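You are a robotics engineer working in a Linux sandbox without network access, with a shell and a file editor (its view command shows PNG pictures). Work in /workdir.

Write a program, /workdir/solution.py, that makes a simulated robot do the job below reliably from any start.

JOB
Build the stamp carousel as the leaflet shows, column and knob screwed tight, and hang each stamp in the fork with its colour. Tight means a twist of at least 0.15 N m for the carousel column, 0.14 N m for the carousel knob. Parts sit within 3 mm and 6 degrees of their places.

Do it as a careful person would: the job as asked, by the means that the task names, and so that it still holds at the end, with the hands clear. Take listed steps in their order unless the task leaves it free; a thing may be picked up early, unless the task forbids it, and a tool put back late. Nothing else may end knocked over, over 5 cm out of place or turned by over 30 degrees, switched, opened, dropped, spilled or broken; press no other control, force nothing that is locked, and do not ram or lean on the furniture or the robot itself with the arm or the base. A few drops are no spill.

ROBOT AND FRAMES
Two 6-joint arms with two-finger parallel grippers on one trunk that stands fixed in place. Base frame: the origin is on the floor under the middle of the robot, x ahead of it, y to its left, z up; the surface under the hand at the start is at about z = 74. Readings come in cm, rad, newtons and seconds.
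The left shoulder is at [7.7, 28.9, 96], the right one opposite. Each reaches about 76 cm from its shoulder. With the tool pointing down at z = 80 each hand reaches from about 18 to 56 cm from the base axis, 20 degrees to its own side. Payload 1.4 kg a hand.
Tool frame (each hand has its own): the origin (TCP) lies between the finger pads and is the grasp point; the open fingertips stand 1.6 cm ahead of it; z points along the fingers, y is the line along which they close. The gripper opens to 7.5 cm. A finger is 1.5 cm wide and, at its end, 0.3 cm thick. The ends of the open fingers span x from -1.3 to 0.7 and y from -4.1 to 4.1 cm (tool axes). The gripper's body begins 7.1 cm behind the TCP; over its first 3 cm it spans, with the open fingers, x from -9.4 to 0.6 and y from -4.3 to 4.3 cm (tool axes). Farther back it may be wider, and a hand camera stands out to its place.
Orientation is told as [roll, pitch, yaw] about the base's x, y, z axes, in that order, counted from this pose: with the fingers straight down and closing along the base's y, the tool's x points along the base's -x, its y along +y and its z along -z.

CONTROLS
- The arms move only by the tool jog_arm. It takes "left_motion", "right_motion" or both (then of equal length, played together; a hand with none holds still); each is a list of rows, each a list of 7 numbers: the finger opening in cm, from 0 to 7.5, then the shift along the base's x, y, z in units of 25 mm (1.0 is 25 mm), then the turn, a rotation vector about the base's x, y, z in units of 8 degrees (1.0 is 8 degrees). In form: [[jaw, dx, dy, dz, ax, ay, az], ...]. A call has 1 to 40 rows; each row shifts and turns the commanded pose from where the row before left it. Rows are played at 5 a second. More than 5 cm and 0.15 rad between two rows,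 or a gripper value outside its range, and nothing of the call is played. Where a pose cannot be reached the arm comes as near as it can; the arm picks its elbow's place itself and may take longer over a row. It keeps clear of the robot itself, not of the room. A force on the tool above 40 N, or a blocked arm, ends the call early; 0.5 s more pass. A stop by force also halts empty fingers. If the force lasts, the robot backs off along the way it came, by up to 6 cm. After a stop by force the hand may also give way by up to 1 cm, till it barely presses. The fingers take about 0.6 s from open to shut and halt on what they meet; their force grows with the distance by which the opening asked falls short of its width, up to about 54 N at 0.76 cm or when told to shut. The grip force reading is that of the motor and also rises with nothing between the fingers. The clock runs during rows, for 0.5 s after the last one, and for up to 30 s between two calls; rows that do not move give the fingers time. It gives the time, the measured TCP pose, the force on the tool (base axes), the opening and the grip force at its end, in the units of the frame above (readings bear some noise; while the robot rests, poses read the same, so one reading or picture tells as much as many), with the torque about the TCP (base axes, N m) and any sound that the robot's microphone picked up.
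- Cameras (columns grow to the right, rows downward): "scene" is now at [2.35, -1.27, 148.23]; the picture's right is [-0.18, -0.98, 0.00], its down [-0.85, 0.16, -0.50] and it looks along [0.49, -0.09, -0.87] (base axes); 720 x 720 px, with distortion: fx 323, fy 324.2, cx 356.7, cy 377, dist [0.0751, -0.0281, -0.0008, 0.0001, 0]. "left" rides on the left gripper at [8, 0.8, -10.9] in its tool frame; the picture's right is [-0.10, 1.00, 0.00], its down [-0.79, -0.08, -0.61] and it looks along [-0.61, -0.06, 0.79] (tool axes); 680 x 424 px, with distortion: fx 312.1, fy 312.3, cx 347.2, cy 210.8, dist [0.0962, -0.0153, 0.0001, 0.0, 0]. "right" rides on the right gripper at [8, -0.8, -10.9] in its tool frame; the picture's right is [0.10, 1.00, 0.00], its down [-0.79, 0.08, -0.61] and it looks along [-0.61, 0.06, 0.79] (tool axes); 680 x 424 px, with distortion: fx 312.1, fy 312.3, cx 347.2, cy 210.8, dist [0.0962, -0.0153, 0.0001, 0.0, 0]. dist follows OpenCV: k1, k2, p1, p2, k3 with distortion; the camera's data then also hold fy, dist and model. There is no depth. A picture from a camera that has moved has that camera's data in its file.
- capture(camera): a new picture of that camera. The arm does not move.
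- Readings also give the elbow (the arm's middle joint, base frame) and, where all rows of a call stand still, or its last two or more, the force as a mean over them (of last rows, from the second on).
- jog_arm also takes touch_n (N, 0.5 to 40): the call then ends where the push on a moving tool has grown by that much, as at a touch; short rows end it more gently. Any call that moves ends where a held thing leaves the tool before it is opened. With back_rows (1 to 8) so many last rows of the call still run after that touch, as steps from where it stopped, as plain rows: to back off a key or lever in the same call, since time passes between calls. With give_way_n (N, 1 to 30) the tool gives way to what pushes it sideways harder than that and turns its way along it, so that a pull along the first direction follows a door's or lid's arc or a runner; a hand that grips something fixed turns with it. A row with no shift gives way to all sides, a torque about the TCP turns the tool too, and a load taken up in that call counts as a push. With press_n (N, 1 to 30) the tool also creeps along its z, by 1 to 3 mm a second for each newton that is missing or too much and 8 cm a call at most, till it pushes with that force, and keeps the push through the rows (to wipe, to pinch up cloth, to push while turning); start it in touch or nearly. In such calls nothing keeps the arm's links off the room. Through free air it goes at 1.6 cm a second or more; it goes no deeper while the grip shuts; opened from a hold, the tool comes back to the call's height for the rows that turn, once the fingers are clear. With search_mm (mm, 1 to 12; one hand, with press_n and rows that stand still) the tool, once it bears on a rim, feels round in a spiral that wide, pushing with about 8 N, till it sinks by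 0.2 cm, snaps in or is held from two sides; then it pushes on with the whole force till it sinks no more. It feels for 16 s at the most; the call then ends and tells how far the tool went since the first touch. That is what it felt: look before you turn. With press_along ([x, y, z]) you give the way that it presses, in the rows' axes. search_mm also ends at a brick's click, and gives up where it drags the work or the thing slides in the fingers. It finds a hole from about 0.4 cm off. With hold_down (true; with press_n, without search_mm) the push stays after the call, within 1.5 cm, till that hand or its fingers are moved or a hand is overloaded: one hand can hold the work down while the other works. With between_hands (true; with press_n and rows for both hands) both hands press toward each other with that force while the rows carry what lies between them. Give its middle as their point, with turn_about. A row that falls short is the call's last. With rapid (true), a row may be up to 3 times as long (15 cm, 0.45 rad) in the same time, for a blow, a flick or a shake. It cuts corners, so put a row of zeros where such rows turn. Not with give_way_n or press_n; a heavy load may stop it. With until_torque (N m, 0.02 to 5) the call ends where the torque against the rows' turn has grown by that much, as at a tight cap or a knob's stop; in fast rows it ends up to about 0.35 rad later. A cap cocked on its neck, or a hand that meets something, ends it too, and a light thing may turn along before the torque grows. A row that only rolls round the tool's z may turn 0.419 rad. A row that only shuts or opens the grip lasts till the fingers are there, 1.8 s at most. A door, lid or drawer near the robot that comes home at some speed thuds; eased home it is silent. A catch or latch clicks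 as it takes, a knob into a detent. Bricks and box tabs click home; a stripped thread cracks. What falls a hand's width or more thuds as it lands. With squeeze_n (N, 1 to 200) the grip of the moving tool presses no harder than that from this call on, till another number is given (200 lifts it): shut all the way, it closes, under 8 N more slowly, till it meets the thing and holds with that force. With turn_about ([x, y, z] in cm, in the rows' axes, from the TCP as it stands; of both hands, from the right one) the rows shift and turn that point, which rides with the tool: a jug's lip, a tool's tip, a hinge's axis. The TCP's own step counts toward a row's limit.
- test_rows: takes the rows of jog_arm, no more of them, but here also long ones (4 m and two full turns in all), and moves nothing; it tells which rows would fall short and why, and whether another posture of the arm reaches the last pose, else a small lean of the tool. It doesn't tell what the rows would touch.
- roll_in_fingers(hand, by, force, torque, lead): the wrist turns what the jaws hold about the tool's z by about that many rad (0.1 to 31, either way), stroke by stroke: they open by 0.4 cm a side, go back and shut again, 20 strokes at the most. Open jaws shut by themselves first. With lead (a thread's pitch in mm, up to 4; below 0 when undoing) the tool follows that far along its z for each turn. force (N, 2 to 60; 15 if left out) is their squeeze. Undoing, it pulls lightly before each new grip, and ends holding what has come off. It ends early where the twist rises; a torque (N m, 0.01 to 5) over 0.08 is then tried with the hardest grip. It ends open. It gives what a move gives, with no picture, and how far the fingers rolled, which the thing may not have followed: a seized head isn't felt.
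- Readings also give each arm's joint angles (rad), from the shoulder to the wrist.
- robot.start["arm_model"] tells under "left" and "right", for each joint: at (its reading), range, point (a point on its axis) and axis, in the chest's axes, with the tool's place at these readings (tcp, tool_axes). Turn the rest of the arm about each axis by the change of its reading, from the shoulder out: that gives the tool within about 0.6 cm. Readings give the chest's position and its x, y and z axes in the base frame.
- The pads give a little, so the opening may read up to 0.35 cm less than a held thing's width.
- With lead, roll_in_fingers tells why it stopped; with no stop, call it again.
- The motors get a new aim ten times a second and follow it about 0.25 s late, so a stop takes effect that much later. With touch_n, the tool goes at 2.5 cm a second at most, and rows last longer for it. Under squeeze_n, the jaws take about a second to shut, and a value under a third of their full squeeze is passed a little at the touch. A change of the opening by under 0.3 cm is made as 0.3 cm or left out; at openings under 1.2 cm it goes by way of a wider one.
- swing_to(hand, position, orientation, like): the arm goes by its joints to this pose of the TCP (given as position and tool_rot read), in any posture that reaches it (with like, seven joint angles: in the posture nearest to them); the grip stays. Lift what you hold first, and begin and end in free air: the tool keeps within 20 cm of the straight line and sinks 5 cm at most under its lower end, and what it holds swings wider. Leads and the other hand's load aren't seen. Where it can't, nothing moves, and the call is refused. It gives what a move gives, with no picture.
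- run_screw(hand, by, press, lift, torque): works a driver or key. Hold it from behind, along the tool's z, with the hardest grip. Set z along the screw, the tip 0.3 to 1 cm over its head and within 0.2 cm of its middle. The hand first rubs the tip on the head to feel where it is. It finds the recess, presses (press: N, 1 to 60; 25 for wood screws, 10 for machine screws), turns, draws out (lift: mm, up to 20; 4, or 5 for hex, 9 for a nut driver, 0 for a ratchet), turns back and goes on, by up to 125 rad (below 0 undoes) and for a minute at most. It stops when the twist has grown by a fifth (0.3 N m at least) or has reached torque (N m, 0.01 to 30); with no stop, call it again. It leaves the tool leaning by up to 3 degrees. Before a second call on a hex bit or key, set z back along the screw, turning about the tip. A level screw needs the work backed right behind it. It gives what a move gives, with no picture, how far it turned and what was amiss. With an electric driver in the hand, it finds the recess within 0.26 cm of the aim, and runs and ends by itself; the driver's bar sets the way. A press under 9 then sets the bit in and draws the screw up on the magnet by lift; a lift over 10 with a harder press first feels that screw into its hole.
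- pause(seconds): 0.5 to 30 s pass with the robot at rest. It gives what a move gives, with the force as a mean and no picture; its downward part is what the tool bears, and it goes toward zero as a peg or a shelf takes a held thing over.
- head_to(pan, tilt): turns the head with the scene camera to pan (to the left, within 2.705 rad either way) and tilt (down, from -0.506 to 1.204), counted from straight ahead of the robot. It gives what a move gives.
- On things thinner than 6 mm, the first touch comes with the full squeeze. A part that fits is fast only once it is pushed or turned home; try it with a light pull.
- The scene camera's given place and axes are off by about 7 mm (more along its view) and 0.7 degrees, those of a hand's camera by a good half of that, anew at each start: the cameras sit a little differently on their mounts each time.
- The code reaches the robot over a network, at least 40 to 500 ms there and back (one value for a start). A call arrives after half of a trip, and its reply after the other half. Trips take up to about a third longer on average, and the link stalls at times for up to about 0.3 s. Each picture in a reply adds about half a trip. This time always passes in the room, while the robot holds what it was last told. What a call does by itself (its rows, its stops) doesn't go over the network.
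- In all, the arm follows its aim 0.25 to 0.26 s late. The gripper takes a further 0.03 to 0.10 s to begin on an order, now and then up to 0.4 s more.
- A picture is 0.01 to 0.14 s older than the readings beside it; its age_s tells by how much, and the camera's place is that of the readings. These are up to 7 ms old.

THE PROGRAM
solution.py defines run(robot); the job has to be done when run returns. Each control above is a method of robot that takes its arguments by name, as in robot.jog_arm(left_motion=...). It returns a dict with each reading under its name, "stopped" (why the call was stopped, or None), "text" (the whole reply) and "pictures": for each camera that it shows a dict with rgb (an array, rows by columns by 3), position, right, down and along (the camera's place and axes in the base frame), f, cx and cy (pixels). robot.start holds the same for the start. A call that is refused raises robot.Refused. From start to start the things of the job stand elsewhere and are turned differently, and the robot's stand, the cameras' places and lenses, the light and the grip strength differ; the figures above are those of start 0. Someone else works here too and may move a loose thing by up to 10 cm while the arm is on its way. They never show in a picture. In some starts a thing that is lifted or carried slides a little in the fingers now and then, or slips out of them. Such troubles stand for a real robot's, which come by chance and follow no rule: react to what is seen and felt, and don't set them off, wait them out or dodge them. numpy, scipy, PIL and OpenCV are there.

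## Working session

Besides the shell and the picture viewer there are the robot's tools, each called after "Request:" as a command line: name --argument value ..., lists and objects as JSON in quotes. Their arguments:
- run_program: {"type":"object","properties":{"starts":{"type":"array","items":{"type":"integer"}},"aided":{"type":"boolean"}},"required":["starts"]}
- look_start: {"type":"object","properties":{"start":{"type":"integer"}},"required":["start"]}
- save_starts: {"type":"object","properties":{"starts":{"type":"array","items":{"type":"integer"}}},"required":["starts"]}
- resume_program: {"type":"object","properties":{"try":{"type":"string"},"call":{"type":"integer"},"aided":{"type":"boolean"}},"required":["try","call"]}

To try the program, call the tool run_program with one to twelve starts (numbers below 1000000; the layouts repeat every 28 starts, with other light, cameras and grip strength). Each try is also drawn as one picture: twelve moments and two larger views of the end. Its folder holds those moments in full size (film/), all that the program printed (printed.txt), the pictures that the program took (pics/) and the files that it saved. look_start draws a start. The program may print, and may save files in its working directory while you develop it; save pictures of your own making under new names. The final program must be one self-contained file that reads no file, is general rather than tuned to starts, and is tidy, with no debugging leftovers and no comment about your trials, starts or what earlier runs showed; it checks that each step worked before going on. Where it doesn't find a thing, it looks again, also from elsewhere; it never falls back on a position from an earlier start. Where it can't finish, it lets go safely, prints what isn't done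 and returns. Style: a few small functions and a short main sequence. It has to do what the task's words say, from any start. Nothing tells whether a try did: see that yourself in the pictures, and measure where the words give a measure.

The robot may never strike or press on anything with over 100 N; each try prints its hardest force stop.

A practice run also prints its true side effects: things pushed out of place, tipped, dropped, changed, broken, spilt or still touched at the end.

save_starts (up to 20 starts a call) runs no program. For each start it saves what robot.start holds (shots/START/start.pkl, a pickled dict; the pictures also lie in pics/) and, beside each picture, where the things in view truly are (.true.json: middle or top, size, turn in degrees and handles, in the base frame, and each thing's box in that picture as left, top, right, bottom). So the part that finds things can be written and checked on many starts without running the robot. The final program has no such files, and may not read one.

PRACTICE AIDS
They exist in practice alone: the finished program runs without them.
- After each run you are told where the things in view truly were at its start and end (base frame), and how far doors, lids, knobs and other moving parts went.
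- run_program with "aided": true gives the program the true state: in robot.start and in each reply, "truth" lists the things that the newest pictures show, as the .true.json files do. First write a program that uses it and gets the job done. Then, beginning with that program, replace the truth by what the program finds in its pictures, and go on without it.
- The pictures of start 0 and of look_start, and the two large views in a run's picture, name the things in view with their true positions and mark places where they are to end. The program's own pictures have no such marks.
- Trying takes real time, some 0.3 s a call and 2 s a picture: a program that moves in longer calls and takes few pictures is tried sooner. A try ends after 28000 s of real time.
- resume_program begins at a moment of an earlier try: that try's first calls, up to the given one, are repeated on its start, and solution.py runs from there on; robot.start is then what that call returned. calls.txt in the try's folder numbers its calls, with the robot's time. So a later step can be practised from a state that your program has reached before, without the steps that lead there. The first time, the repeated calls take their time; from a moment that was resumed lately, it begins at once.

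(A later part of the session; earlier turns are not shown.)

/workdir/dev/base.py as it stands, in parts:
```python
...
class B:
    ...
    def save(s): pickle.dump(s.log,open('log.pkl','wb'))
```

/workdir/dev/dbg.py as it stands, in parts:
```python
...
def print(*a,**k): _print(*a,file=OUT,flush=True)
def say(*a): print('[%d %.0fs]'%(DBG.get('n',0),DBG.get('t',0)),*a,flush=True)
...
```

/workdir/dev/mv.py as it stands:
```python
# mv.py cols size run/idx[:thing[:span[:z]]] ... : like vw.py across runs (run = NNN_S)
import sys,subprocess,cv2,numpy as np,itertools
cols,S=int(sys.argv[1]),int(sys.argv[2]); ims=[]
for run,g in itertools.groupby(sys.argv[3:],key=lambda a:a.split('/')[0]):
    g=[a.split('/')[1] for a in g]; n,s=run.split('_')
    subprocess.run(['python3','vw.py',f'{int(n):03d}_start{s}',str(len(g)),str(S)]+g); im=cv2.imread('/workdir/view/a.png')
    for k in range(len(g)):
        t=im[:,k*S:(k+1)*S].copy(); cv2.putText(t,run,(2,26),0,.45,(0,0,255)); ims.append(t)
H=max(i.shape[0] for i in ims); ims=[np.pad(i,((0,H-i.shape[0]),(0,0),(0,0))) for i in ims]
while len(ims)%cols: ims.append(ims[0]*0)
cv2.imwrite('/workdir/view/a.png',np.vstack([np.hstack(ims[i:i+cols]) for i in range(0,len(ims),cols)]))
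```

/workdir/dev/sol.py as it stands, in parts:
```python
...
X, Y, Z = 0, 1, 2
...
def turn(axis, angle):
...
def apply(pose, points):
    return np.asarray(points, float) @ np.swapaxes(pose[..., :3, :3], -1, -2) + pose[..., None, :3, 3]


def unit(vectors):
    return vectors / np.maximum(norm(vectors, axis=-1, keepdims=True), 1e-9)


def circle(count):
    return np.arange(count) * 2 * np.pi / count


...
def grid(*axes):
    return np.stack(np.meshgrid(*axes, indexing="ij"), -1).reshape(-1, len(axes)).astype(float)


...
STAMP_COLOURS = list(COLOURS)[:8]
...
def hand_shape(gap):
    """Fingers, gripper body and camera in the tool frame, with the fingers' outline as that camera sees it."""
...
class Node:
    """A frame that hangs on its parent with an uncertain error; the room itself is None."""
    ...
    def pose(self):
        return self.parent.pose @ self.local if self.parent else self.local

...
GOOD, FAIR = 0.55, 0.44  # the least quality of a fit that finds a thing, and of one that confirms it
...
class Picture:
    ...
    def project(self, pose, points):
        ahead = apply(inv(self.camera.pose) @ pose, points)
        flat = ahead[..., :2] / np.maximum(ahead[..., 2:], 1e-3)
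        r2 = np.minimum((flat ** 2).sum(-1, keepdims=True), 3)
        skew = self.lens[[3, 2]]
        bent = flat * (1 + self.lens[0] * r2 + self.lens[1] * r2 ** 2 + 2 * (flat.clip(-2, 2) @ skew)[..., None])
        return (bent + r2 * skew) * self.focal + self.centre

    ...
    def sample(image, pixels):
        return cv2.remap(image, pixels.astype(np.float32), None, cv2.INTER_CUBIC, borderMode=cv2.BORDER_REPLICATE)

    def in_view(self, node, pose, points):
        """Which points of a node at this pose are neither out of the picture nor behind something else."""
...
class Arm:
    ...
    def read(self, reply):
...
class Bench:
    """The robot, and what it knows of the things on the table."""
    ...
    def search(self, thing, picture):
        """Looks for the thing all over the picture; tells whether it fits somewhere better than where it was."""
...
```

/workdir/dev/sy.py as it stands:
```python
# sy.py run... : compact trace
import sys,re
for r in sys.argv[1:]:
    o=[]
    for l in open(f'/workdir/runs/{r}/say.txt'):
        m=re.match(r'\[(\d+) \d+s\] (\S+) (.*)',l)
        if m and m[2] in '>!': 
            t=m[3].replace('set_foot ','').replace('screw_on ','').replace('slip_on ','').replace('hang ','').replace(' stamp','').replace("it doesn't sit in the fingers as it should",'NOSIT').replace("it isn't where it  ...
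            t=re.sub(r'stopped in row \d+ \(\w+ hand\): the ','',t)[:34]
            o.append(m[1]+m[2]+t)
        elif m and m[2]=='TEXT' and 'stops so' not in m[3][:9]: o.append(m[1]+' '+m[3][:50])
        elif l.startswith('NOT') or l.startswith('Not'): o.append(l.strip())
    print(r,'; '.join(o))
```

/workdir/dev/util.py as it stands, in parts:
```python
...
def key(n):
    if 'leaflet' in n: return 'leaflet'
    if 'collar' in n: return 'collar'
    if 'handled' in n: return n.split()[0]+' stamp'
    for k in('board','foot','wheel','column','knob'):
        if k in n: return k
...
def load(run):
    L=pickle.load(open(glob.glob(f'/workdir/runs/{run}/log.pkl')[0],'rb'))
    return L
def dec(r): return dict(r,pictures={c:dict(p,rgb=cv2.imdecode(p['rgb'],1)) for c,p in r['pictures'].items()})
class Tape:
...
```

View /workdir/view/a.png

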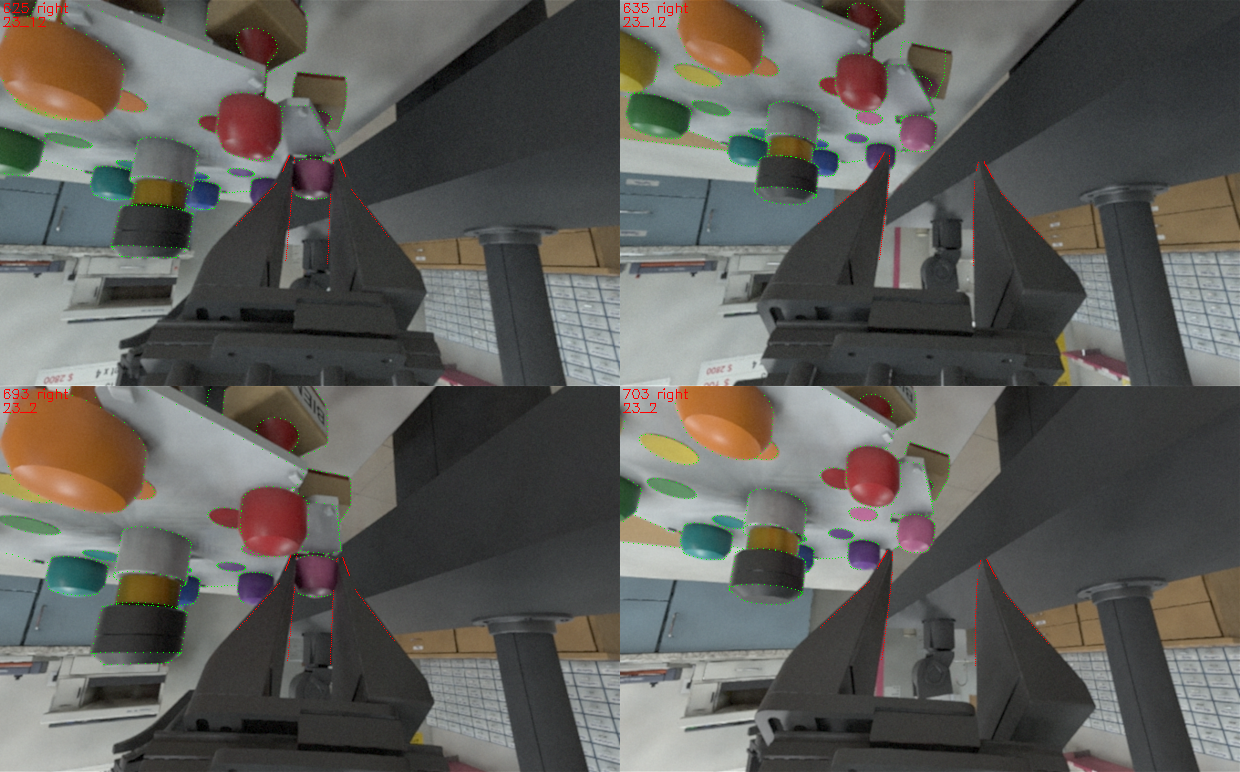

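```bash
cd /workdir/dev; python hg.py 023_start0 yellow 476 490 | cut -c1-140; python hg.py 023_start4 yellow 452 466 | cut -c1-140; python hg.py 023_start4 yellow 613 666 | cut -c1-140; python hg.py 023_start2 yellow 503 517 | cut -c1-140;python hg.py 023_start2 yellow 720 807 | cut -c1-140;
```

```text
476 l true 10.41 -0.25 -1.30 s-2 t1 w-110/t1 | est 10.51 -0.14 -1.31 t0 neck 10.51 whe:0.91/0.2 yel:0.77/0.5 z[ 0.5 -0.1 -0.9] y[0.2 1.  0. 
480 l true 6.71 -0.01 -1.50 s-1 t0 w-110/t0 | est 6.83 0.04 -1.57 t1 neck 6.82 whe:0.87/0.4 z[ 0.5 -0.1 -0.9] y[0.2 1.  0. ]
481 l true 6.71 -0.01 -1.50 s-1 t0 w-110/t0 | est 6.84 0.04 -1.57 t1 neck 6.83  z[ 0.5 -0.1 -0.9] y[0.2 1.  0. ]
487 l true 6.55 0.03 -2.40 s-1 t2 w-109/t2 | est 6.50 0.00 -2.24 t0 neck 6.50 whe:0.85/0.4 z[ 0.5 -0.1 -0.9] y[ 0.2  1.  -0. ]
489 s true 6.55 0.03 -2.40 s-1 t2 w-109/t2 | est 6.67 -0.07 -2.21 t0 neck 6.67 whe:0.79/0.8 yel:0.88/0.3
453 l true 10.43 -0.17 -1.60 s0 t2 w-129/t1 | est 10.48 -0.26 -1.53 t1 neck 10.50 whe:0.86/0.1 yel:0.88/0.5 z[ 0.5 -0.1 -0.9] y[0.2 1.  0. ]
456 l true 6.68 0.01 -1.50 s1 t1 w-129/t1 | est 6.67 -0.03 -1.44 t1 neck 6.65 whe:0.91/0.3 z[ 0.5 -0.1 -0.9] y[0.2 1.  0. ]
457 l true 6.68 0.01 -1.50 s1 t1 w-129/t1 | est 6.67 -0.03 -1.44 t1 neck 6.65  z[ 0.5 -0.1 -0.9] y[0.2 1.  0. ]
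463 l true 6.54 0.02 -2.40 s1 t3 w-129/t3 | est 6.50 -0.00 -2.24 t0 neck 6.50 whe:0.77/0.3 z[ 0.5 -0.1 -0.9] y[ 0.2  1.  -0. ]
465 s true 6.54 0.02 -2.40 s1 t3 w-129/t3 | est 6.60 -0.04 -2.23 t0 neck 6.60 whe:0.86/0.8 yel:0.91/0.4
613 r true 6.73 -0.00 -2.20 s-3 t0 w-138/t0 | est 6.76 0.01 -2.20 t1 neck 6.75 whe:0.91/0.5 yel:0.94/0.3 z[ 0.1  0.4 -0.9] y[-1.   0.3  0. ]
615 s true 6.73 -0.00 -2.20 s-3 t0 w-138/t0 | est 6.76 0.02 -2.20 t1 neck 6.75 whe:0.85/0.7 yel:0.91/0.4
618 l true 6.73 -0.00 -2.20 s-3 t0 w-138/t0 | est 6.75 -0.01 -2.20 t1 neck 6.74 whe:0.74/0.5 yel:0.77/0.3 z[ 0.6 -0.2 -0.7] y[0.4 0.9 0. ]
620 s true 6.73 -0.00 -2.20 s-3 t0 w-138/t0 | est 6.76 0.01 -2.20 t1 neck 6.75 whe:0.86/0.7 yel:0.91/0.4
623 r true 6.73 -0.00 -2.20 s-3 t0 w-138/t0 | est 6.78 0.06 -2.20 t1 neck 6.77 whe:0.49/0.5 yel:0.57/0.9 z[-0.3  0.6 -0.8] y[-0.9 -0.5  0. ]
625 s true 6.73 -0.00 -2.20 s-3 t0 w-138/t0 | est 6.78 0.05 -2.20 t1 neck 6.77 whe:0.85/0.7 yel:0.91/0.4
628 l true 6.73 -0.00 -2.20 s-3 t0 w-138/t0 | est 6.78 0.06 -2.20 t1 neck 6.78 whe:0.81/0.2 yel:0.89/0.2 z[ 0.5 -0.1 -0.9] y[ 0.2  1.  -0. ]
630 l true 6.79 0.07 -2.20 s-3 t0 w-138/t0 | est 6.78 0.05 -2.20 t1 neck 6.77 whe:0.81/0.3 yel:0.84/0.3 z[ 0.5 -0.1 -0.9] y[0.2 1.  0. ]
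635 l true 6.31 -0.05 -1.70 s0 t1 w-139/t0 | est 6.40 -0.11 -1.65 t0 neck 6.39 whe:0.70/0.3 z[ 0.5 -0.1 -0.9] y[0.2 1.  0. ]
636 l true 6.31 -0.05 -1.70 s0 t1 w-139/t0 | est 7.74 -0.43 -1.56 t28 neck 7.09  z[ 0.5 -0.1 -0.9] y[0.2 1.  0. ]
637 l true 6.31 -0.05 -1.70 s0 t1 w-139/t0 | est 8.08 -0.50 -1.74 t29 neck 7.41 whe:0.70/0.3 yel:0.80/0.2 z[ 0.5 -0.1 -0.9] y[0.2 1.  0. ]
642 s true 6.39 -0.12 -2.20 s0 t0 w-139/t0 | est 7.59 -0.15 -2.65 t24 neck 7.02 whe:0.84/0.7 yel:0.74/0.4
643 s true 6.39 -0.12 -2.20 s0 t0 w-139/t0 | est 7.56 -0.10 -2.70 t23 neck 7.02 whe:0.85/0.7 yel:0.92/0.3
646 l true 6.39 -0.12 -2.20 s0 t0 w-139/t0 | est 7.56 -0.10 -2.71 t23 neck 7.02 whe:0.72/0.5 z[ 0.6 -0.2 -0.7] y[0.4 0.9 0. ]
648 s true 6.39 -0.12 -2.20 s0 t0 w-139/t0 | est 7.52 -0.10 -2.70 t22 neck 7.00 whe:0.85/0.7 yel:0.94/0.3
651 r true 6.39 -0.12 -2.20 s0 t0 w-139/t0 | est 7.52 -0.10 -2.70 t22 neck 7.00 whe:0.40/0.5 yel:0.26/0.9 z[-0.3  0.6 -0.8] y[-0.9 -0.5  0. 
653 s true 6.39 -0.12 -2.20 s0 t0 w-139/t0 | est 7.51 -0.10 -2.69 t22 neck 6.99 whe:0.84/0.7 yel:0.97/0.3
655 s true 6.39 -0.12 -2.20 s0 t0 w-139/t0 | est 7.50 -0.10 -2.67 t22 neck 6.99 whe:0.85/0.7 yel:0.94/0.3
656 s true 6.39 -0.12 -2.20 s0 t0 w-139/t0 | est 7.50 -0.11 -2.66 t22 neck 6.98 whe:0.84/0.7 yel:0.97/0.3
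659 l true 6.39 -0.12 -2.20 s0 t0 w-139/t0 | est 7.50 -0.11 -2.66 t22 neck 6.98 whe:0.71/0.5 z[ 0.6 -0.2 -0.7] y[0.4 0.9 0. ]
661 s true 6.39 -0.12 -2.20 s0 t0 w-139/t0 | est 7.49 -0.12 -2.65 t22 neck 6.97 whe:0.85/0.7 yel:0.97/0.3
664 r true 6.39 -0.12 -2.20 s0 t0 w-139/t0 | est 7.49 -0.12 -2.65 t22 neck 6.97 whe:0.46/0.5 yel:0.23/0.9 z[-0.3  0.6 -0.8] y[-0.9 -0.5 -0. 
503 l true -3.89 41.79 -5.40 s-44 t1 w-135/t1 | est -3.55 41.91 -6.10 t0 neck -3.55 yel:0.80/0.8 z[ 0.4  0.3 -0.9] y[-0.6  0.8 -0. ]
505 l true 10.54 -0.49 -1.10 s1 t2 w-135/t1 | est 10.65 -0.59 -1.06 t1 neck 10.65 whe:0.93/0.2 yel:0.85/0.6 z[ 0.5 -0.1 -0.9] y[ 0.2  1.  -0
508 l true 6.65 0.17 -1.50 s0 t1 w-134/t1 | est 6.75 0.08 -1.49 t1 neck 6.72 whe:0.79/0.3 yel:0.91/0.2 z[ 0.5 -0.1 -0.9] y[ 0.2  1.  -0. ]
514 l true 6.65 -0.07 -2.50 s0 t3 w-132/t3 | est 6.50 0.00 -2.24 t0 neck 6.50 whe:0.88/0.3 z[ 0.5 -0.1 -0.8] y[ 0.2  1.  -0. ]
516 s true 6.65 -0.07 -2.50 s0 t3 w-132/t3 | est 6.70 -0.06 -2.22 t0 neck 6.70 whe:0.83/0.8 yel:1.00/0.4
721 s true 6.79 0.10 -2.20 s0 t0 w-137/t0 | est 6.67 0.02 -2.19 t1 neck 6.68 whe:0.79/0.7 yel:1.00/0.4
724 l true 6.79 0.10 -2.20 s0 t0 w-137/t0 | est 6.69 0.04 -2.19 t1 neck 6.70 whe:0.81/0.5 yel:0.72/0.5 z[ 0.6 -0.4 -0.7] y[0.6 0.8 0. ]
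726 s true 6.79 0.10 -2.20 s0 t0 w-137/t0 | est 6.73 0.04 -2.19 t1 neck 6.73 whe:0.81/0.7 yel:1.00/0.4
729 r true 6.79 0.10 -2.20 s0 t0 w-137/t0 | est 6.77 0.04 -2.19 t1 neck 6.78 whe:0.71/0.5 yel:0.81/0.9 z[-0.4  0.5 -0.8] y[-0.8 -0.6 -0. ]
731 s true 6.79 0.10 -2.20 s0 t0 w-137/t0 | est 6.76 0.06 -2.19 t1 neck 6.77 whe:0.81/0.7 yel:1.00/0.4
733 l true 6.79 0.10 -2.20 s0 t0 w-137/t0 | est 6.75 0.07 -2.19 t1 neck 6.76 whe:0.84/0.3 yel:0.99/0.2 z[ 0.5 -0.1 -0.9] y[0.2 1.  0. ]
735 l true 6.79 0.10 -2.20 s0 t0 w-137/t0 | est 6.75 0.07 -2.19 t1 neck 6.75 whe:0.87/0.2 yel:0.82/0.2 z[ 0.5 -0.1 -0.9] y[0.2 1.  0. ]
739 l true 6.43 -0.07 -1.90 s1 t1 w-135/t0 | est 6.36 -0.10 -1.86 t1 neck 6.37 whe:0.70/0.2 z[ 0.5 -0.1 -0.9] y[ 0.2  1.  -0. ]
740 l true 6.43 -0.07 -1.90 s1 t1 w-135/t0 | est 6.37 -0.09 -1.86 t1 neck 6.38  z[ 0.5 -0.1 -0.9] y[ 0.2  1.  -0. ]
745 l true 6.68 -0.01 -2.20 s3 t0 w-141/t0 | est 6.50 0.00 -2.24 t0 neck 6.50 whe:0.75/0.3 z[ 0.5 -0.  -0.9] y[0.1 1.  0. ]
747 s true 6.68 -0.01 -2.20 s3 t0 w-141/t0 | est 6.69 0.02 -2.21 t0 neck 6.69 whe:0.77/0.7 yel:1.00/0.2
749 l true 6.68 -0.01 -2.20 s3 t0 w-141/t0 | est 6.70 0.03 -2.20 t0 neck 6.70 whe:0.90/0.2 yel:1.00/0.2 z[ 0.5 -0.1 -0.9] y[ 0.2  1.  -0. ]
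751 l true 6.68 -0.01 -2.20 s3 t0 w-141/t0 | est 6.70 0.03 -2.20 t0 neck 6.70 whe:0.88/0.2 z[ 0.5 -0.1 -0.9] y[0.2 1.  0. ]
757 l true 6.70 -0.15 -1.70 s3 t1 w-141/t0 | est 6.65 -0.09 -1.63 t0 neck 6.66 whe:0.88/0.2 z[ 0.5 -0.1 -0.9] y[0.2 1.  0. ]
758 l true 6.70 -0.15 -1.70 s3 t1 w-141/t0 | est 6.66 -0.08 -1.63 t0 neck 6.66  z[ 0.5 -0.1 -0.9] y[0.2 1.  0. ]
765 l true 6.97 0.02 -2.20 s3 t0 w-141/t0 | est 6.84 0.07 -2.12 t0 neck 6.83 whe:0.96/0.2 yel:0.96/0.2 z[ 0.5 -0.1 -0.9] y[ 0.2  1.  -0. ]
767 s true 6.97 0.02 -2.20 s3 t0 w-141/t0 | est 6.92 0.04 -2.18 t0 neck 6.91 whe:0.77/0.7 yel:1.00/0.4
770 l true 6.97 0.02 -2.20 s3 t0 w-141/t0 | est 6.95 0.05 -2.18 t1 neck 6.93 whe:0.72/0.5 yel:0.80/0.3 z[ 0.6 -0.3 -0.7] y[0.5 0.9 0. ]
772 s true 6.97 0.02 -2.20 s3 t0 w-141/t0 | est 6.98 0.04 -2.19 t1 neck 6.96 whe:0.80/0.7 yel:1.00/0.4
775 r true 6.97 0.02 -2.20 s3 t0 w-141/t0 | est 6.97 0.10 -2.18 t1 neck 6.96 whe:0.39/0.4 yel:0.62/0.8 z[-0.3  0.6 -0.8] y[-0.9 -0.5  0. ]
777 s true 6.97 0.02 -2.20 s3 t0 w-141/t0 | est 6.98 0.08 -2.18 t1 neck 6.96 whe:0.79/0.7 yel:1.00/0.4
780 l true 6.97 0.02 -2.20 s3 t0 w-141/t0 | est 6.97 0.08 -2.18 t1 neck 6.96 whe:0.88/0.3 yel:1.00/0.2 z[ 0.5 -0.1 -0.9] y[0.2 1.  0. ]
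782 l true 6.97 0.02 -2.20 s3 t0 w-141/t0 | est 6.98 0.07 -2.18 t1 neck 6.96 whe:0.89/0.2 yel:0.79/0.2 z[ 0.5 -0.1 -0.9] y[0.1 1.  0. ]
787 l true 6.84 -0.01 -1.60 s5 t2 w-142/t0 | est 6.86 -0.07 -1.46 t0 neck 6.86 whe:0.91/0.2 z[ 0.5 -0.1 -0.9] y[ 0.1  1.  -0. ]
788 l true 6.78 -0.09 -1.60 s5 t2 w-142/t0 | est 6.81 -0.07 -1.52 t0 neck 6.81  z[ 0.5 -0.1 -0.9] y[ 0.1  1.  -0. ]
795 l true 6.78 -0.09 -2.20 s5 t0 w-142/t0 | est 6.73 -0.03 -2.16 t0 neck 6.73 whe:0.84/0.2 yel:0.95/0.2 z[ 0.5 -0.1 -0.9] y[ 0.1  1.  -0. ]
797 s true 6.78 -0.09 -2.20 s5 t0 w-142/t0 | est 6.82 -0.06 -2.20 t1 neck 6.81 whe:0.81/0.7 yel:1.00/0.4
800 l true 6.78 -0.09 -2.20 s5 t0 w-142/t0 | est 6.81 -0.08 -2.18 t1 neck 6.80 whe:0.72/0.5 yel:0.85/0.3 z[ 0.6 -0.3 -0.7] y[0.5 0.9 0. ]
802 s true 6.78 -0.09 -2.20 s5 t0 w-142/t0 | est 6.83 -0.09 -2.18 t1 neck 6.82 whe:0.79/0.7 yel:1.00/0.4
805 r true 6.78 -0.09 -2.20 s5 t0 w-142/t0 | est 6.84 -0.04 -2.18 t0 neck 6.83 whe:0.47/0.5 yel:0.61/0.9 z[-0.3  0.6 -0.8] y[-0.9 -0.5  0. ]
```

```bash
cd /workdir; ls runs | head -12; ls runs/001*/pics runs/002*/pics | head -50; ls view
```

```text
003_start0
004_start0
005_start0
005_start3
006_start11
006_start21
007_start11
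007_start21
008_start3
009_start1
009_start10
009_start16
a.png
b.png
m0.png
m12.png
m18.png
m24.png
m6.png
mean_left.png
mean_right.pngls: cannot access 'runs/001*/pics': No such file or directory
ls: cannot access 'runs/002*/pics': No such file or directory
```

```bash
cd /workdir; ls runs/003_start0 runs/003_start0/pics runs/004_start0/pics | head -70 | tr '\n' ' '; du -sh runs; df -h . | tail -1; cat dev/zoom.py
```

```text
runs/003_start0: calls.txt film film.png pics printed.txt solution.py  runs/003_start0/pics: 000_left.json 000_left.png 000_right.json 000_right.png 000_scene.json 000_scene.png 007_scene.json 007_scene.png 010_right.json 010_right.png 013_right.json 013_right.png 015_right.json 015_right.png 017_right.json 017_right.png 019_right.json 019_right.png 022_right.json 022_right.png  runs/004_start0/pics: 000_left.json 000_left.png 000_right.json 000_right.png 000_scene.json 000_scene.png 003_scene.json 003_scene.png 005_left.json 005_left.png 008_left.json 008_left.png 010_left.json 010_left.png 014_left.json 014_left.png 016_left.json 016_left.png 019_left.json 019_left.png 021_left.json 021_left.png 025_left.json 025_left.png 029_right.json 029_right.png 032_right.json 032_right.png 034_right.json 034_right.png 036_right.json 036_right.png 039_right.json 039_right.png 041_right.json 041_right.png 044_right.json 044_right.png 046_right.json 5.6G	runs
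/dev/vda        252G  7.2G   74G   9% /
import sys,cv2,numpy as np
# zoom.py cols size  file:cx,cy,half ...
a=sys.argv; cols=int(a[1]); S=int(a[2]); ims=[]
for s in a[3:]:
    f,b=s.split(':'); x,y,h=map(int,b.split(','))
    im=cv2.imread(f); M=np.array([[S/2/h,0,S/2-x*S/2/h],[0,S/2/h,S/2-y*S/2/h]])
    im=cv2.warpAffine(im,M,(S,S),flags=cv2.INTER_CUBIC); im=(255*(im/255.)**0.7).astype(np.uint8)
    cv2.putText(im,f.split('/')[-1],(2,12),0,0.4,(0,255,255)); ims.append(im)
while len(ims)%cols: ims.append(ims[0]*0)
cv2.imwrite('/workdir/view/a.png',np.vstack([np.hstack(ims[i:i+cols]) for i in range(0,len(ims),cols)]))
```

View /workdir/runs/003_start0/film.png

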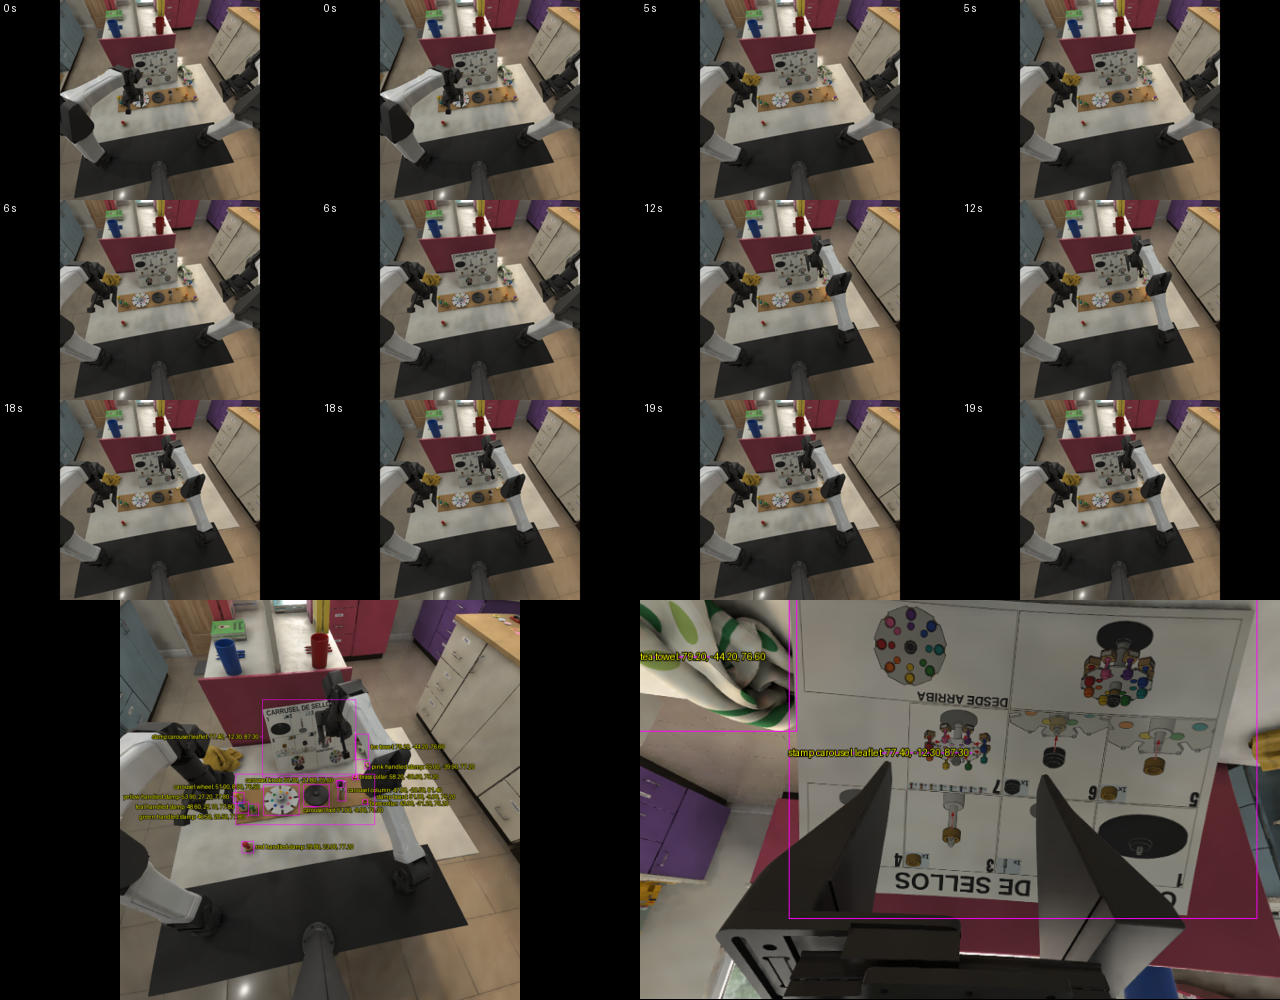

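```bash
cd /workdir; cat > dev/leaf.py <<'E'
import cv2,numpy as np,json
ims=[cv2.imread(f'runs/003_start0/pics/{n}_right.png') for n in ('010','013','015','017','019','022')]
cv2.imwrite('view/a.png',np.vstack([np.hstack(ims[i:i+2]) for i in (0,2,4)]))
E
python dev/leaf.py
```

```text
(no output)
```

View /workdir/view/a.png

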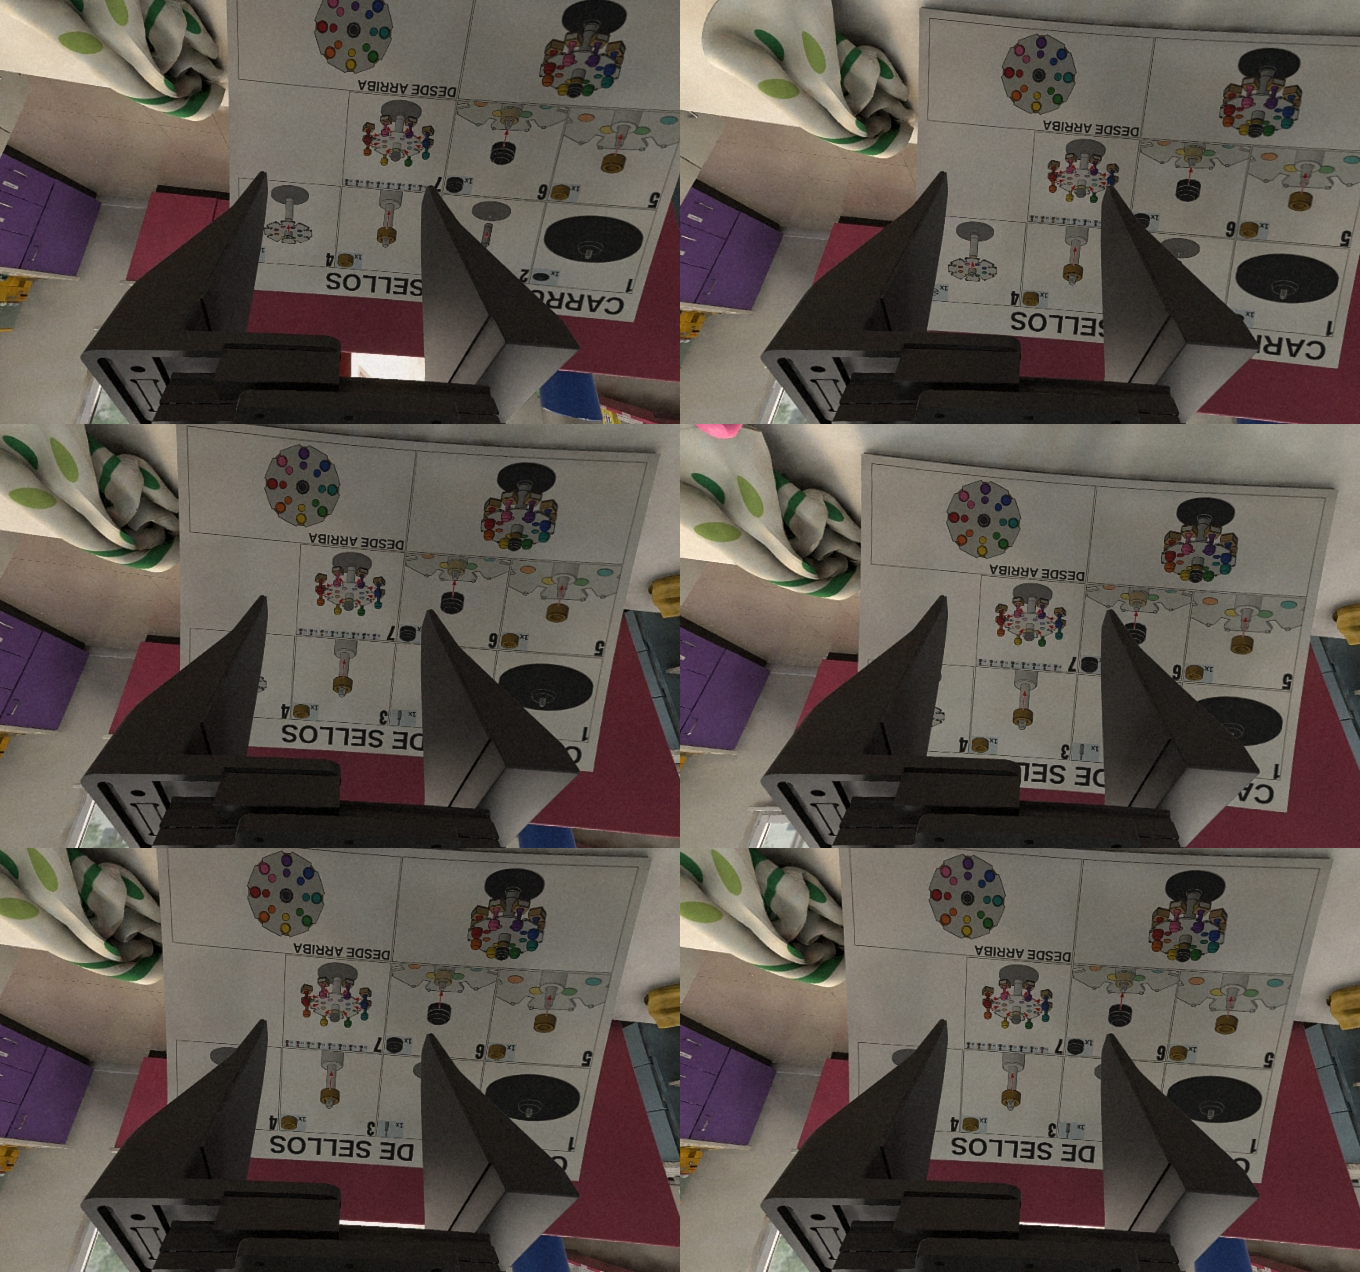

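```bash
cd /workdir; cat > dev/leaf.py <<'E'
import cv2,numpy as np,json
from scipy.optimize import least_squares
C={'013':(358,74),'015':(302,62),'017':(303,96),'019':(286,48),'022':(286,48)}; acc=[]
for n,c in C.items():
    im=cv2.imread(f'runs/003_start0/pics/{n}_right.png'); k=8
    z=cv2.warpAffine(im,np.float32([[k,0,400-k*c[0]],[0,k,400-k*c[1]]]),(800,800),flags=cv2.INTER_CUBIC).astype(np.float32)
    g=cv2.GaussianBlur(z,(0,0),5)+10; g=g/np.median(g.reshape(-1,3),0); ch=g.max(2)-g.min(2)
    m,lab,st,ce=cv2.connectedComponentsWithStats((ch>.25).astype(np.uint8)); ok=st[:,4]>900; ok[0]=False
    P=[]
    for i in np.flatnonzero(ok):
        w=(lab==i)*ch; w=w>max(.25,.62*w.max()); y,x=np.nonzero(w); P.append((x.mean(),y.mean()))
    P=np.array(P); d=P-400; r=np.hypot(*d.T); a=np.round(np.arctan2(d[:,1],d[:,0])/(np.pi/4))*np.pi/4; head=r>205
    def f(p,a=a,head=head):
        R=np.where(head,p[8],4.3); X=np.c_[R*np.cos(a)+head*p[9],R*np.sin(a)+head*p[10],np.ones(len(a))]@np.r_[p[:8],1].reshape(3,3).T; return (X[:,:2]/X[:,2:]-d).ravel()
    s=least_squares(f,[36,0,0,0,40,0,0,0,6.5,0,0],loss='cauchy',f_scale=2); print(n,len(P),s.x[8:].round(3),np.median(abs(s.fun)).round(1))
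    H=np.array([[1,0,400],[0,1,400],[0,0,1]])@np.r_[s.x[:8],1].reshape(3,3)@np.array([[1/40,0,-10],[0,1/40,-10],[0,0,1]])
    acc.append(cv2.warpPerspective(z,H,(800,800),flags=cv2.WARP_INVERSE_MAP|cv2.INTER_CUBIC))
o=np.mean(acc,0); o=np.clip(2*(o+1.0*(o-cv2.GaussianBlur(o,(0,0),10))),0,255).astype(np.uint8)
for a in np.arange(8)*np.pi/4:
    R=np.array([[np.cos(a),-np.sin(a)],[np.sin(a),np.cos(a)]])
    cv2.circle(o,tuple((400+40*R@[6.5,0]).round().astype(int)),int(1.14*40),(255,255,255),1)
    for y in(1.03,-1.03): cv2.circle(o,tuple((400+40*R@[8.33,y]).round().astype(int)),2,(0,0,255),-1)
cv2.imwrite('view/a.png',o)
E
python dev/leaf.py
```

```text
013 14 [ 6.605 -0.019 -0.013] 0.2
015 14 [ 6.593 -0.037 -0.02 ] 0.2
017 13 [ 6.61  -0.018  0.013] 0.3
019 16 [ 6.603 -0.035 -0.018] 0.2
022 15 [ 6.61  -0.022 -0.015] 0.3
```

View /workdir/view/a.png

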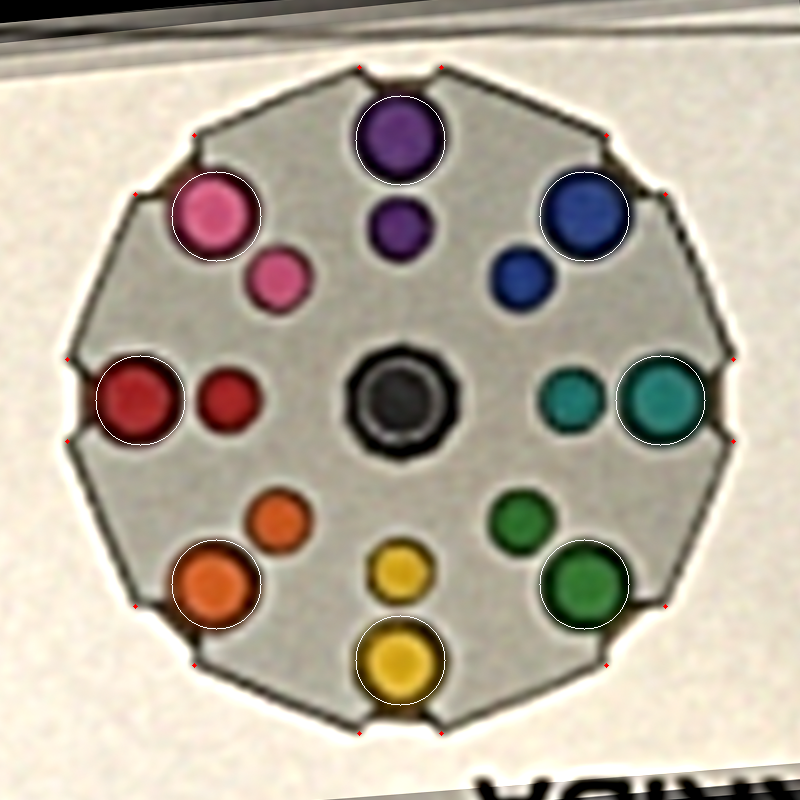

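```bash
cd /workdir
cd dev; python sy.py 023_start19; python lg.py 023_start19 0 14 collar | grep LOOK | cut -c1-220; python lg.py 023_start19 194 210 collar | grep LOOK | cut -c1-220; python mv.py 2 620 23_19/200 23_19/204
```

```text
023_start19 13>foot; 22>set_down left foot; 31>column; 39>set_down right column; 198>c1; 200!c1 GONE; 202>c1; 204!c1 GONE; 206>c1; 208!c1 GONE; 210>c1; 212!c1 GONE; 214>c1; 216!c1 GONE; 218>c1; 220!c1 GONE; Not in place: first collar, wheel, second collar, knob, red stamp, orange stamp, yellow stamp, green stamp, teal stamp, blue stamp, purple stamp, pink stamp
4 LOOK s c1:.78/1.0 c2:.78/1.0 |fir [57.2,-35.9,74.6] t0 e[-.0,1.12,.0] t0 |sec [52.0,-12.5,75.2] t0 e[-.25,1.22,.0] t0
6 LOOK l 
7 LOOK l c2:.78/.6 |fir [57.2,-35.9,74.6] t0 e[.0,1.12,.0] t0 |sec [52.0,-12.5,75.2] t0 e[-.22,1.2,.0] t0
9 LOOK r 
10 LOOK r c2:.93/.9 c1:.97/.8 |fir [57.2,-35.9,74.6] t0 e[.03,1.14,.0] t0 |sec [52.0,-12.5,75.2] t0 e[-.21,1.21,-.0] t0
13 LOOK s c2:.80/1.0 c1:.76/1.0 |fir [57.2,-35.9,74.6] t0 e[.03,1.14,.0] t0 |sec [52.0,-12.5,75.2] t0 e[-.21,1.21,-.0] t0
194 LOOK l c2:.74/1.0 c1:.71/.8 |fir [57.2,-35.9,74.6] t0 e[.11,1.06,.0] t0 |sec [52.0,-12.5,75.2] t0 e[-.16,1.13,-.0] t0
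195 LOOK r c2:.79/1.0 |fir [57.2,-35.9,74.6] t0 e[.11,1.06,.0] t0 |sec [52.0,-12.5,75.2] t0 e[-.16,1.13,-.01] t0
198 LOOK s c2:.78/1.0 c1:.79/1.0 |fir [57.2,-35.9,74.6] t0 e[.1,1.06,.0] t0 |sec [52.0,-12.5,75.2] t0 e[-.16,1.13,-.01] t0
200 LOOK r  |fir [57.2,-35.9,74.6] t0 e[.1,1.06,.0] t0 |sec [52.0,-12.5,75.2] t0 e[-.16,1.13,-.01] t0
202 LOOK s c2:.78/1.0 c1:.79/1.0 |fir [57.2,-35.9,74.6] t0 e[.09,1.07,.0] t0 |sec [52.0,-12.5,75.2] t0 e[-.17,1.13,-.01] t0
204 LOOK r  |fir [57.2,-35.9,74.6] t0 e[.08,1.06,.0] t0 |sec [52.0,-12.5,75.2] t0 e[-.17,1.13,-.01] t0
206 LOOK s c2:.78/1.0 c1:.80/1.0 |fir [57.2,-35.9,74.6] t0 e[.08,1.06,.0] t0 |sec [52.0,-12.5,75.2] t0 e[-.17,1.13,-.01] t0
208 LOOK r  |fir [57.2,-35.9,74.6] t0 e[.08,1.06,.0] t0 |sec [52.0,-12.5,75.2] t0 e[-.18,1.13,-.01] t0
```

View /workdir/view/a.png

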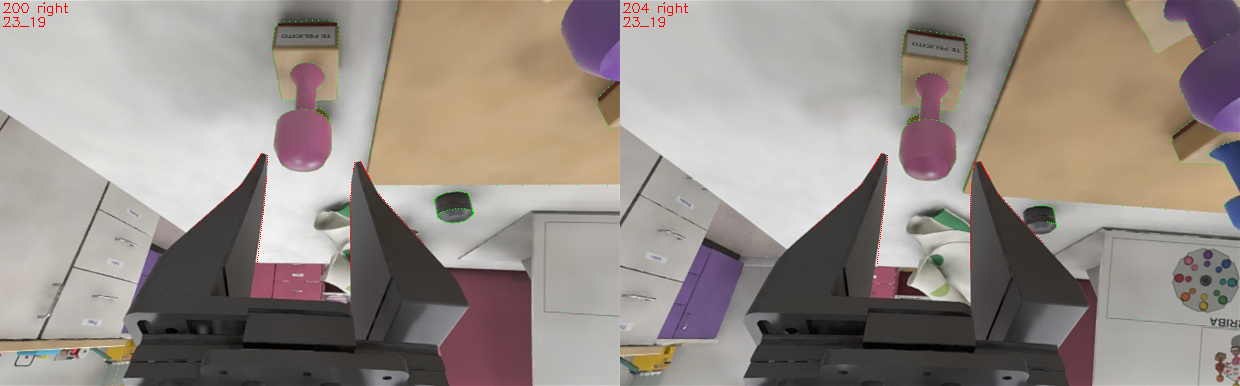

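```bash
cd /workdir/dev; cat > lab.py <<'E'
# collects, for each side of each confirmed stamp, its warmth and whether the label is there
from util import *
R=[]
for run in sys.argv[1:]:
    L=load(run); b=Bench(Tape(L)); free=Node(b.belief)
    for i,e in enumerate(L):
        if 'est' not in e: continue
        E=e['est']; good=[f[0] for f in E['fits'] if f[0] in STAMP_COLOURS and f[1]>FAIR]
        if not good: continue
        T={key(t['name']):t for t in e['reply'].get('truth',[])}
        for n,t in b.things.items():
            t.shape=t.kind.shape if n in E['things'] else None; t.parent=None
            if t.shape: t.given=E['things'][n][0]
        for a in b.arms:
            P,tool,gap=E['arms'][a.side]
            for l,p in zip(a.links,P): l.parent=None; l.given=p
            a.tool.parent=None; a.tool.given=tool; a.tool.shape=hand_shape(round(gap,1))
        c=e['args']['camera']; cam={'left':b.left.camera,'right':b.right.camera,'scene':b.head}[c]; cam.given=inv(cam.parent.pose)@E['cam'] if cam.parent else E['cam']
        pic=Picture(dec(e['reply'])['pictures'][c],cam)
        for col in set(good):
            th=b.things[col+' stamp']; t=T.get(th.name)
            if not t or t['tilt']>30: continue
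            eye=(inv(th.pose)@cam.pose)[:3,3]
            for k,side in enumerate(turn(Z,circle(4))):
                spots=apply(side,grid([1.4],np.arange(-.8,.9,.4),(.8,1.05,1.3))); d=eye-spots.mean(0); facing=unit(d)@side[:3,X]
                if facing<.05: continue
                ok=pic.in_view(th,th.pose,spots)
                if ok.sum()<5: continue
                s=pic.sample(pic.rgb,pic.project(th.pose,spots[ok])[None])[0].clip(0)/pic.white; w=np.log((s[:,0]+.03)/(s[:,2]+.03))
                n=(th.pose@side)[:3,X]; lab=np.cos(np.arctan2(n[1],n[0])-np.radians(t['yaw']-90))>.7
                R.append((int(run.split('start')[1]),i,STAMP_COLOURS.index(col),k,c=='scene',facing*pic.focal[0]/norm(d),ok.mean(),np.median(w),np.median(s.mean(1)),lab,E['things'][th.name][1],facing))
np.save('lab.npy',np.array(R,float))
E
time python lab.py 023_start{0,1,2,4,11,12,13,14,16,19,26,27}; python - <<'E'
import numpy as np
R=np.load('/workdir/dev/lab.npy'); np.set_printoptions(precision=2,suppress=True)
for par in (0,1):
  for lo,hi in((0,1),(1,1.5),(1.5,2),(2,3),(3,5),(5,8),(8,99)):
    m=(R[:,5]>lo)&(R[:,5]<=hi)&(R[:,10]==par)
    print(par,lo,hi,*[f'{(m&(R[:,9]==l)).sum()} {np.percentile(R[m&(R[:,9]==l),7],[0,2,50,98,100])}' if (m&(R[:,9]==l)).any() else '-' for l in(1,0)])
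E
```

```text
0 0 1 233 [0.05 0.11 0.25 0.71 0.73] 571 [-0.43  0.21  0.45  0.9   1.16]
0 1 1.5 175 [0.05 0.07 0.22 0.58 0.7 ] 514 [0.19 0.27 0.56 0.92 1.01]
0 1.5 2 386 [-0.    0.04  0.25  0.45  0.5 ] 504 [0.23 0.32 0.61 1.01 1.2 ]
0 2 3 431 [-0.24 -0.01  0.14  0.44  0.53] 746 [-0.23  0.33  0.61  1.08  1.21]
0 3 5 399 [-0.05 -0.01  0.12  0.26  0.32] 1240 [0.23 0.41 0.67 0.92 1.09]
0 5 8 317 [-0.08 -0.03  0.05  0.27  0.35] 739 [0.37 0.45 0.63 0.92 1.06]
0 8 99 142 [-0.25 -0.1   0.08  0.32  0.38] 300 [0.3  0.45 0.67 0.96 1.09]
1 0 1 67 [-0.33 -0.02  0.11  0.31  0.45] 161 [0.01 0.02 0.17 0.54 0.67]
1 1 1.5 28 [0.02 0.02 0.09 0.33 0.47] 186 [0.03 0.2  0.33 0.54 0.6 ]
1 1.5 2 14 [0.   0.01 0.14 0.29 0.3 ] 58 [0.12 0.13 0.37 0.55 0.59]
1 2 3 30 [-0.03  0.01  0.11  0.29  0.32] 75 [0.17 0.22 0.41 0.62 0.63]
1 3 5 52 [-0.19 -0.02  0.06  0.21  0.24] 116 [0.04 0.34 0.5  0.69 0.79]
1 5 8 95 [-0.18 -0.03  0.06  0.18  0.49] 229 [0.24 0.36 0.55 0.71 0.82]
1 8 99 163 [-0.2  -0.14  0.03  0.16  0.22] 384 [0.23 0.36 0.58 0.75 0.84]
real	0m49.964s
user	0m45.531s
sys	0m1.100s
```

```bash
cd /workdir/dev; python - <<'E'
import numpy as np,re
R=np.load('lab.npy'); np.set_printoptions(precision=1,suppress=True); C='red orange yellow green teal blue purple pink'.split()
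for s in np.unique(R[:,0]).astype(int):
    txt=open(f'../runs/023_start{s}/say.txt').read(); out=[]
    for k,c in enumerate(C):
        m=re.search(r'\[(\d+) \d+s\] > hang '+c,txt); n=int(m[1]) if m else 999
        Q=R[(R[:,0]==s)&(R[:,2]==k)&(R[:,1]<=n)&(R[:,1]>10)]; f=np.zeros(4); lab=None
        if not len(Q): continue
        for q in Q:
            e=np.clip(q[5]-1.5,0,4)*q[6]*np.clip((.33-q[7])/.2,-1,1); j=int(q[3])
            if abs(e)>abs(f[j]): f[j]=e
            if q[9]: lab=j
        p=np.exp(3*f); p/=p.sum(); wrong=(lab is not None and lab!=p.argmax()) or (lab is None and f[p.argmax()]!=0)
        if p.max()<.9 or wrong: out.append(f'{c[:3]}{f}{"WRONG" if wrong and p.max()>.9 else ""}')
    print(s,*out)
E
```

```text
0 red[ 0.   0.  -0.2 -4. ] ora[ 0.  -4.   0.9  0. ] blu[-1.5 -4.  -0.4  0. ] pin[ 0. -4. -4.  0.]
1 red[ 0.   0.   0.3 -4. ] tea[ 0.   0.  -4.  -1.9]
2 tea[ 0.  0. -4. -4.] blu[ 0.5 -4.  -4.   0. ]
4 red[ 0.   0.   0.4 -3. ] tea[ 0. -0. -4. -4.]
11 ora[-2.9  4.   1.3  0. ]WRONG
12 red[ 0.   0.  -4.  -3.1] yel[ 0.  0. -2. -4.] gre[ 0.   0.  -4.  -0.2] pur[-3.3 -3.2  0.   0. ]
13 red[ 0.  0. -2. -4.] gre[ 0.   0.  -1.1 -4. ] tea[ 0.  0. -4. -4.] blu[-0.4 -4.  -4.   0. ] pur[-4.  -3.3  0.   0. ]
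14
16 red[ 0.   0.  -0.8 -4. ]
19 red[ 0.   0.   0.  -0.3]
26 yel[ 0.   0.  -4.  -3.6] gre[ 0.   0.   0.6 -4. ]
27 ora[ 0.  -4.  -3.4  0. ] gre[ 0.   0.  -4.  -0.4]
```

```bash
cd /workdir; cp -r src src_023; cd dev; cat ed.py; sed -n 1,75p ../src/a_geo.py
```

```text
def sub(f,a,b,c=1):
    f='/workdir/src/'+F[f]; s=open(f).read(); assert s.count(a)>=1,(f,a); open(f,'w').write(s.replace(a,b,c))
def between(f,a,b,new):
    f='/workdir/src/'+F[f]; s=open(f).read(); i=s.index(a); j=s.index(b,i+1) if b else len(s); open(f,'w').write(s[:i]+new+s[j:])
F=dict(a='a_geo.py',b='b_see.py',c='c_arm.py',d='d_bench.py',e='e_job.py')
"""Builds the stamp carousel and hangs each stamp in the fork of its colour.

One Kalman filter holds the errors of both arms, of the three cameras and of every thing's pose.
It is fed by fitting the things' outlines to the pictures; all moves are planned on what it holds.
Lengths are in cm, angles in rad, and a pose is a 4 x 4 matrix or a stack of them.
"""
from collections import namedtuple
from contextlib import suppress
from functools import cached_property, lru_cache

import cv2
import numpy as np
from numpy.linalg import inv, norm
from scipy.spatial import ConvexHull, cKDTree
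from scipy.spatial.transform import Rotation

X, Y, Z = 0, 1, 2
EYE = np.eye(4)
UP = np.array([0., 0., 1.])
TABLE = 74.0
RANDOM = np.random.default_rng(0)


# ---------------------------------------------------------------- geometry

def shift(x=0., y=0., z=0.):
    offset = np.stack(np.broadcast_arrays(x, y, z), -1)
    pose = np.tile(EYE, offset.shape[:-1] + (1, 1))
    pose[..., :3, 3] = offset
    return pose


def turn(axis, angle):
    pose = np.tile(EYE, np.shape(angle) + (1, 1))
    i, j = (axis + 1) % 3, (axis + 2) % 3
    pose[..., i, i] = pose[..., j, j] = np.cos(angle)
    pose[..., j, i] = np.sin(angle)
    pose[..., i, j] = -np.sin(angle)
    return pose


def twist(step):
    """The pose that a shift and a rotation vector, six numbers in all, stand for."""
    pose = shift(*step[..., :3].T)
    pose[..., :3, :3] = Rotation.from_rotvec(step[..., 3:]).as_matrix()
    return pose


def untwist(pose):
    return np.concatenate([pose[..., :3, 3], Rotation.from_matrix(pose[..., :3, :3]).as_rotvec()], -1)


def adjoint(pose):
    """Carries a small twist from the frame of the pose to the base frame."""
    matrix = np.kron(np.eye(2), pose[:3, :3])
    matrix[:3, 3:] = np.cross(pose[:3, 3], pose[:3, :3].T).T
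    return matrix


def apply(pose, points):
    return np.asarray(points, float) @ np.swapaxes(pose[..., :3, :3], -1, -2) + pose[..., None, :3, 3]


def unit(vectors):
    return vectors / np.maximum(norm(vectors, axis=-1, keepdims=True), 1e-9)


def circle(count):
    return np.arange(count) * 2 * np.pi / count


def tilt(pose):
    return np.arccos(np.clip(pose[..., Z, Z], -1, 1))
```

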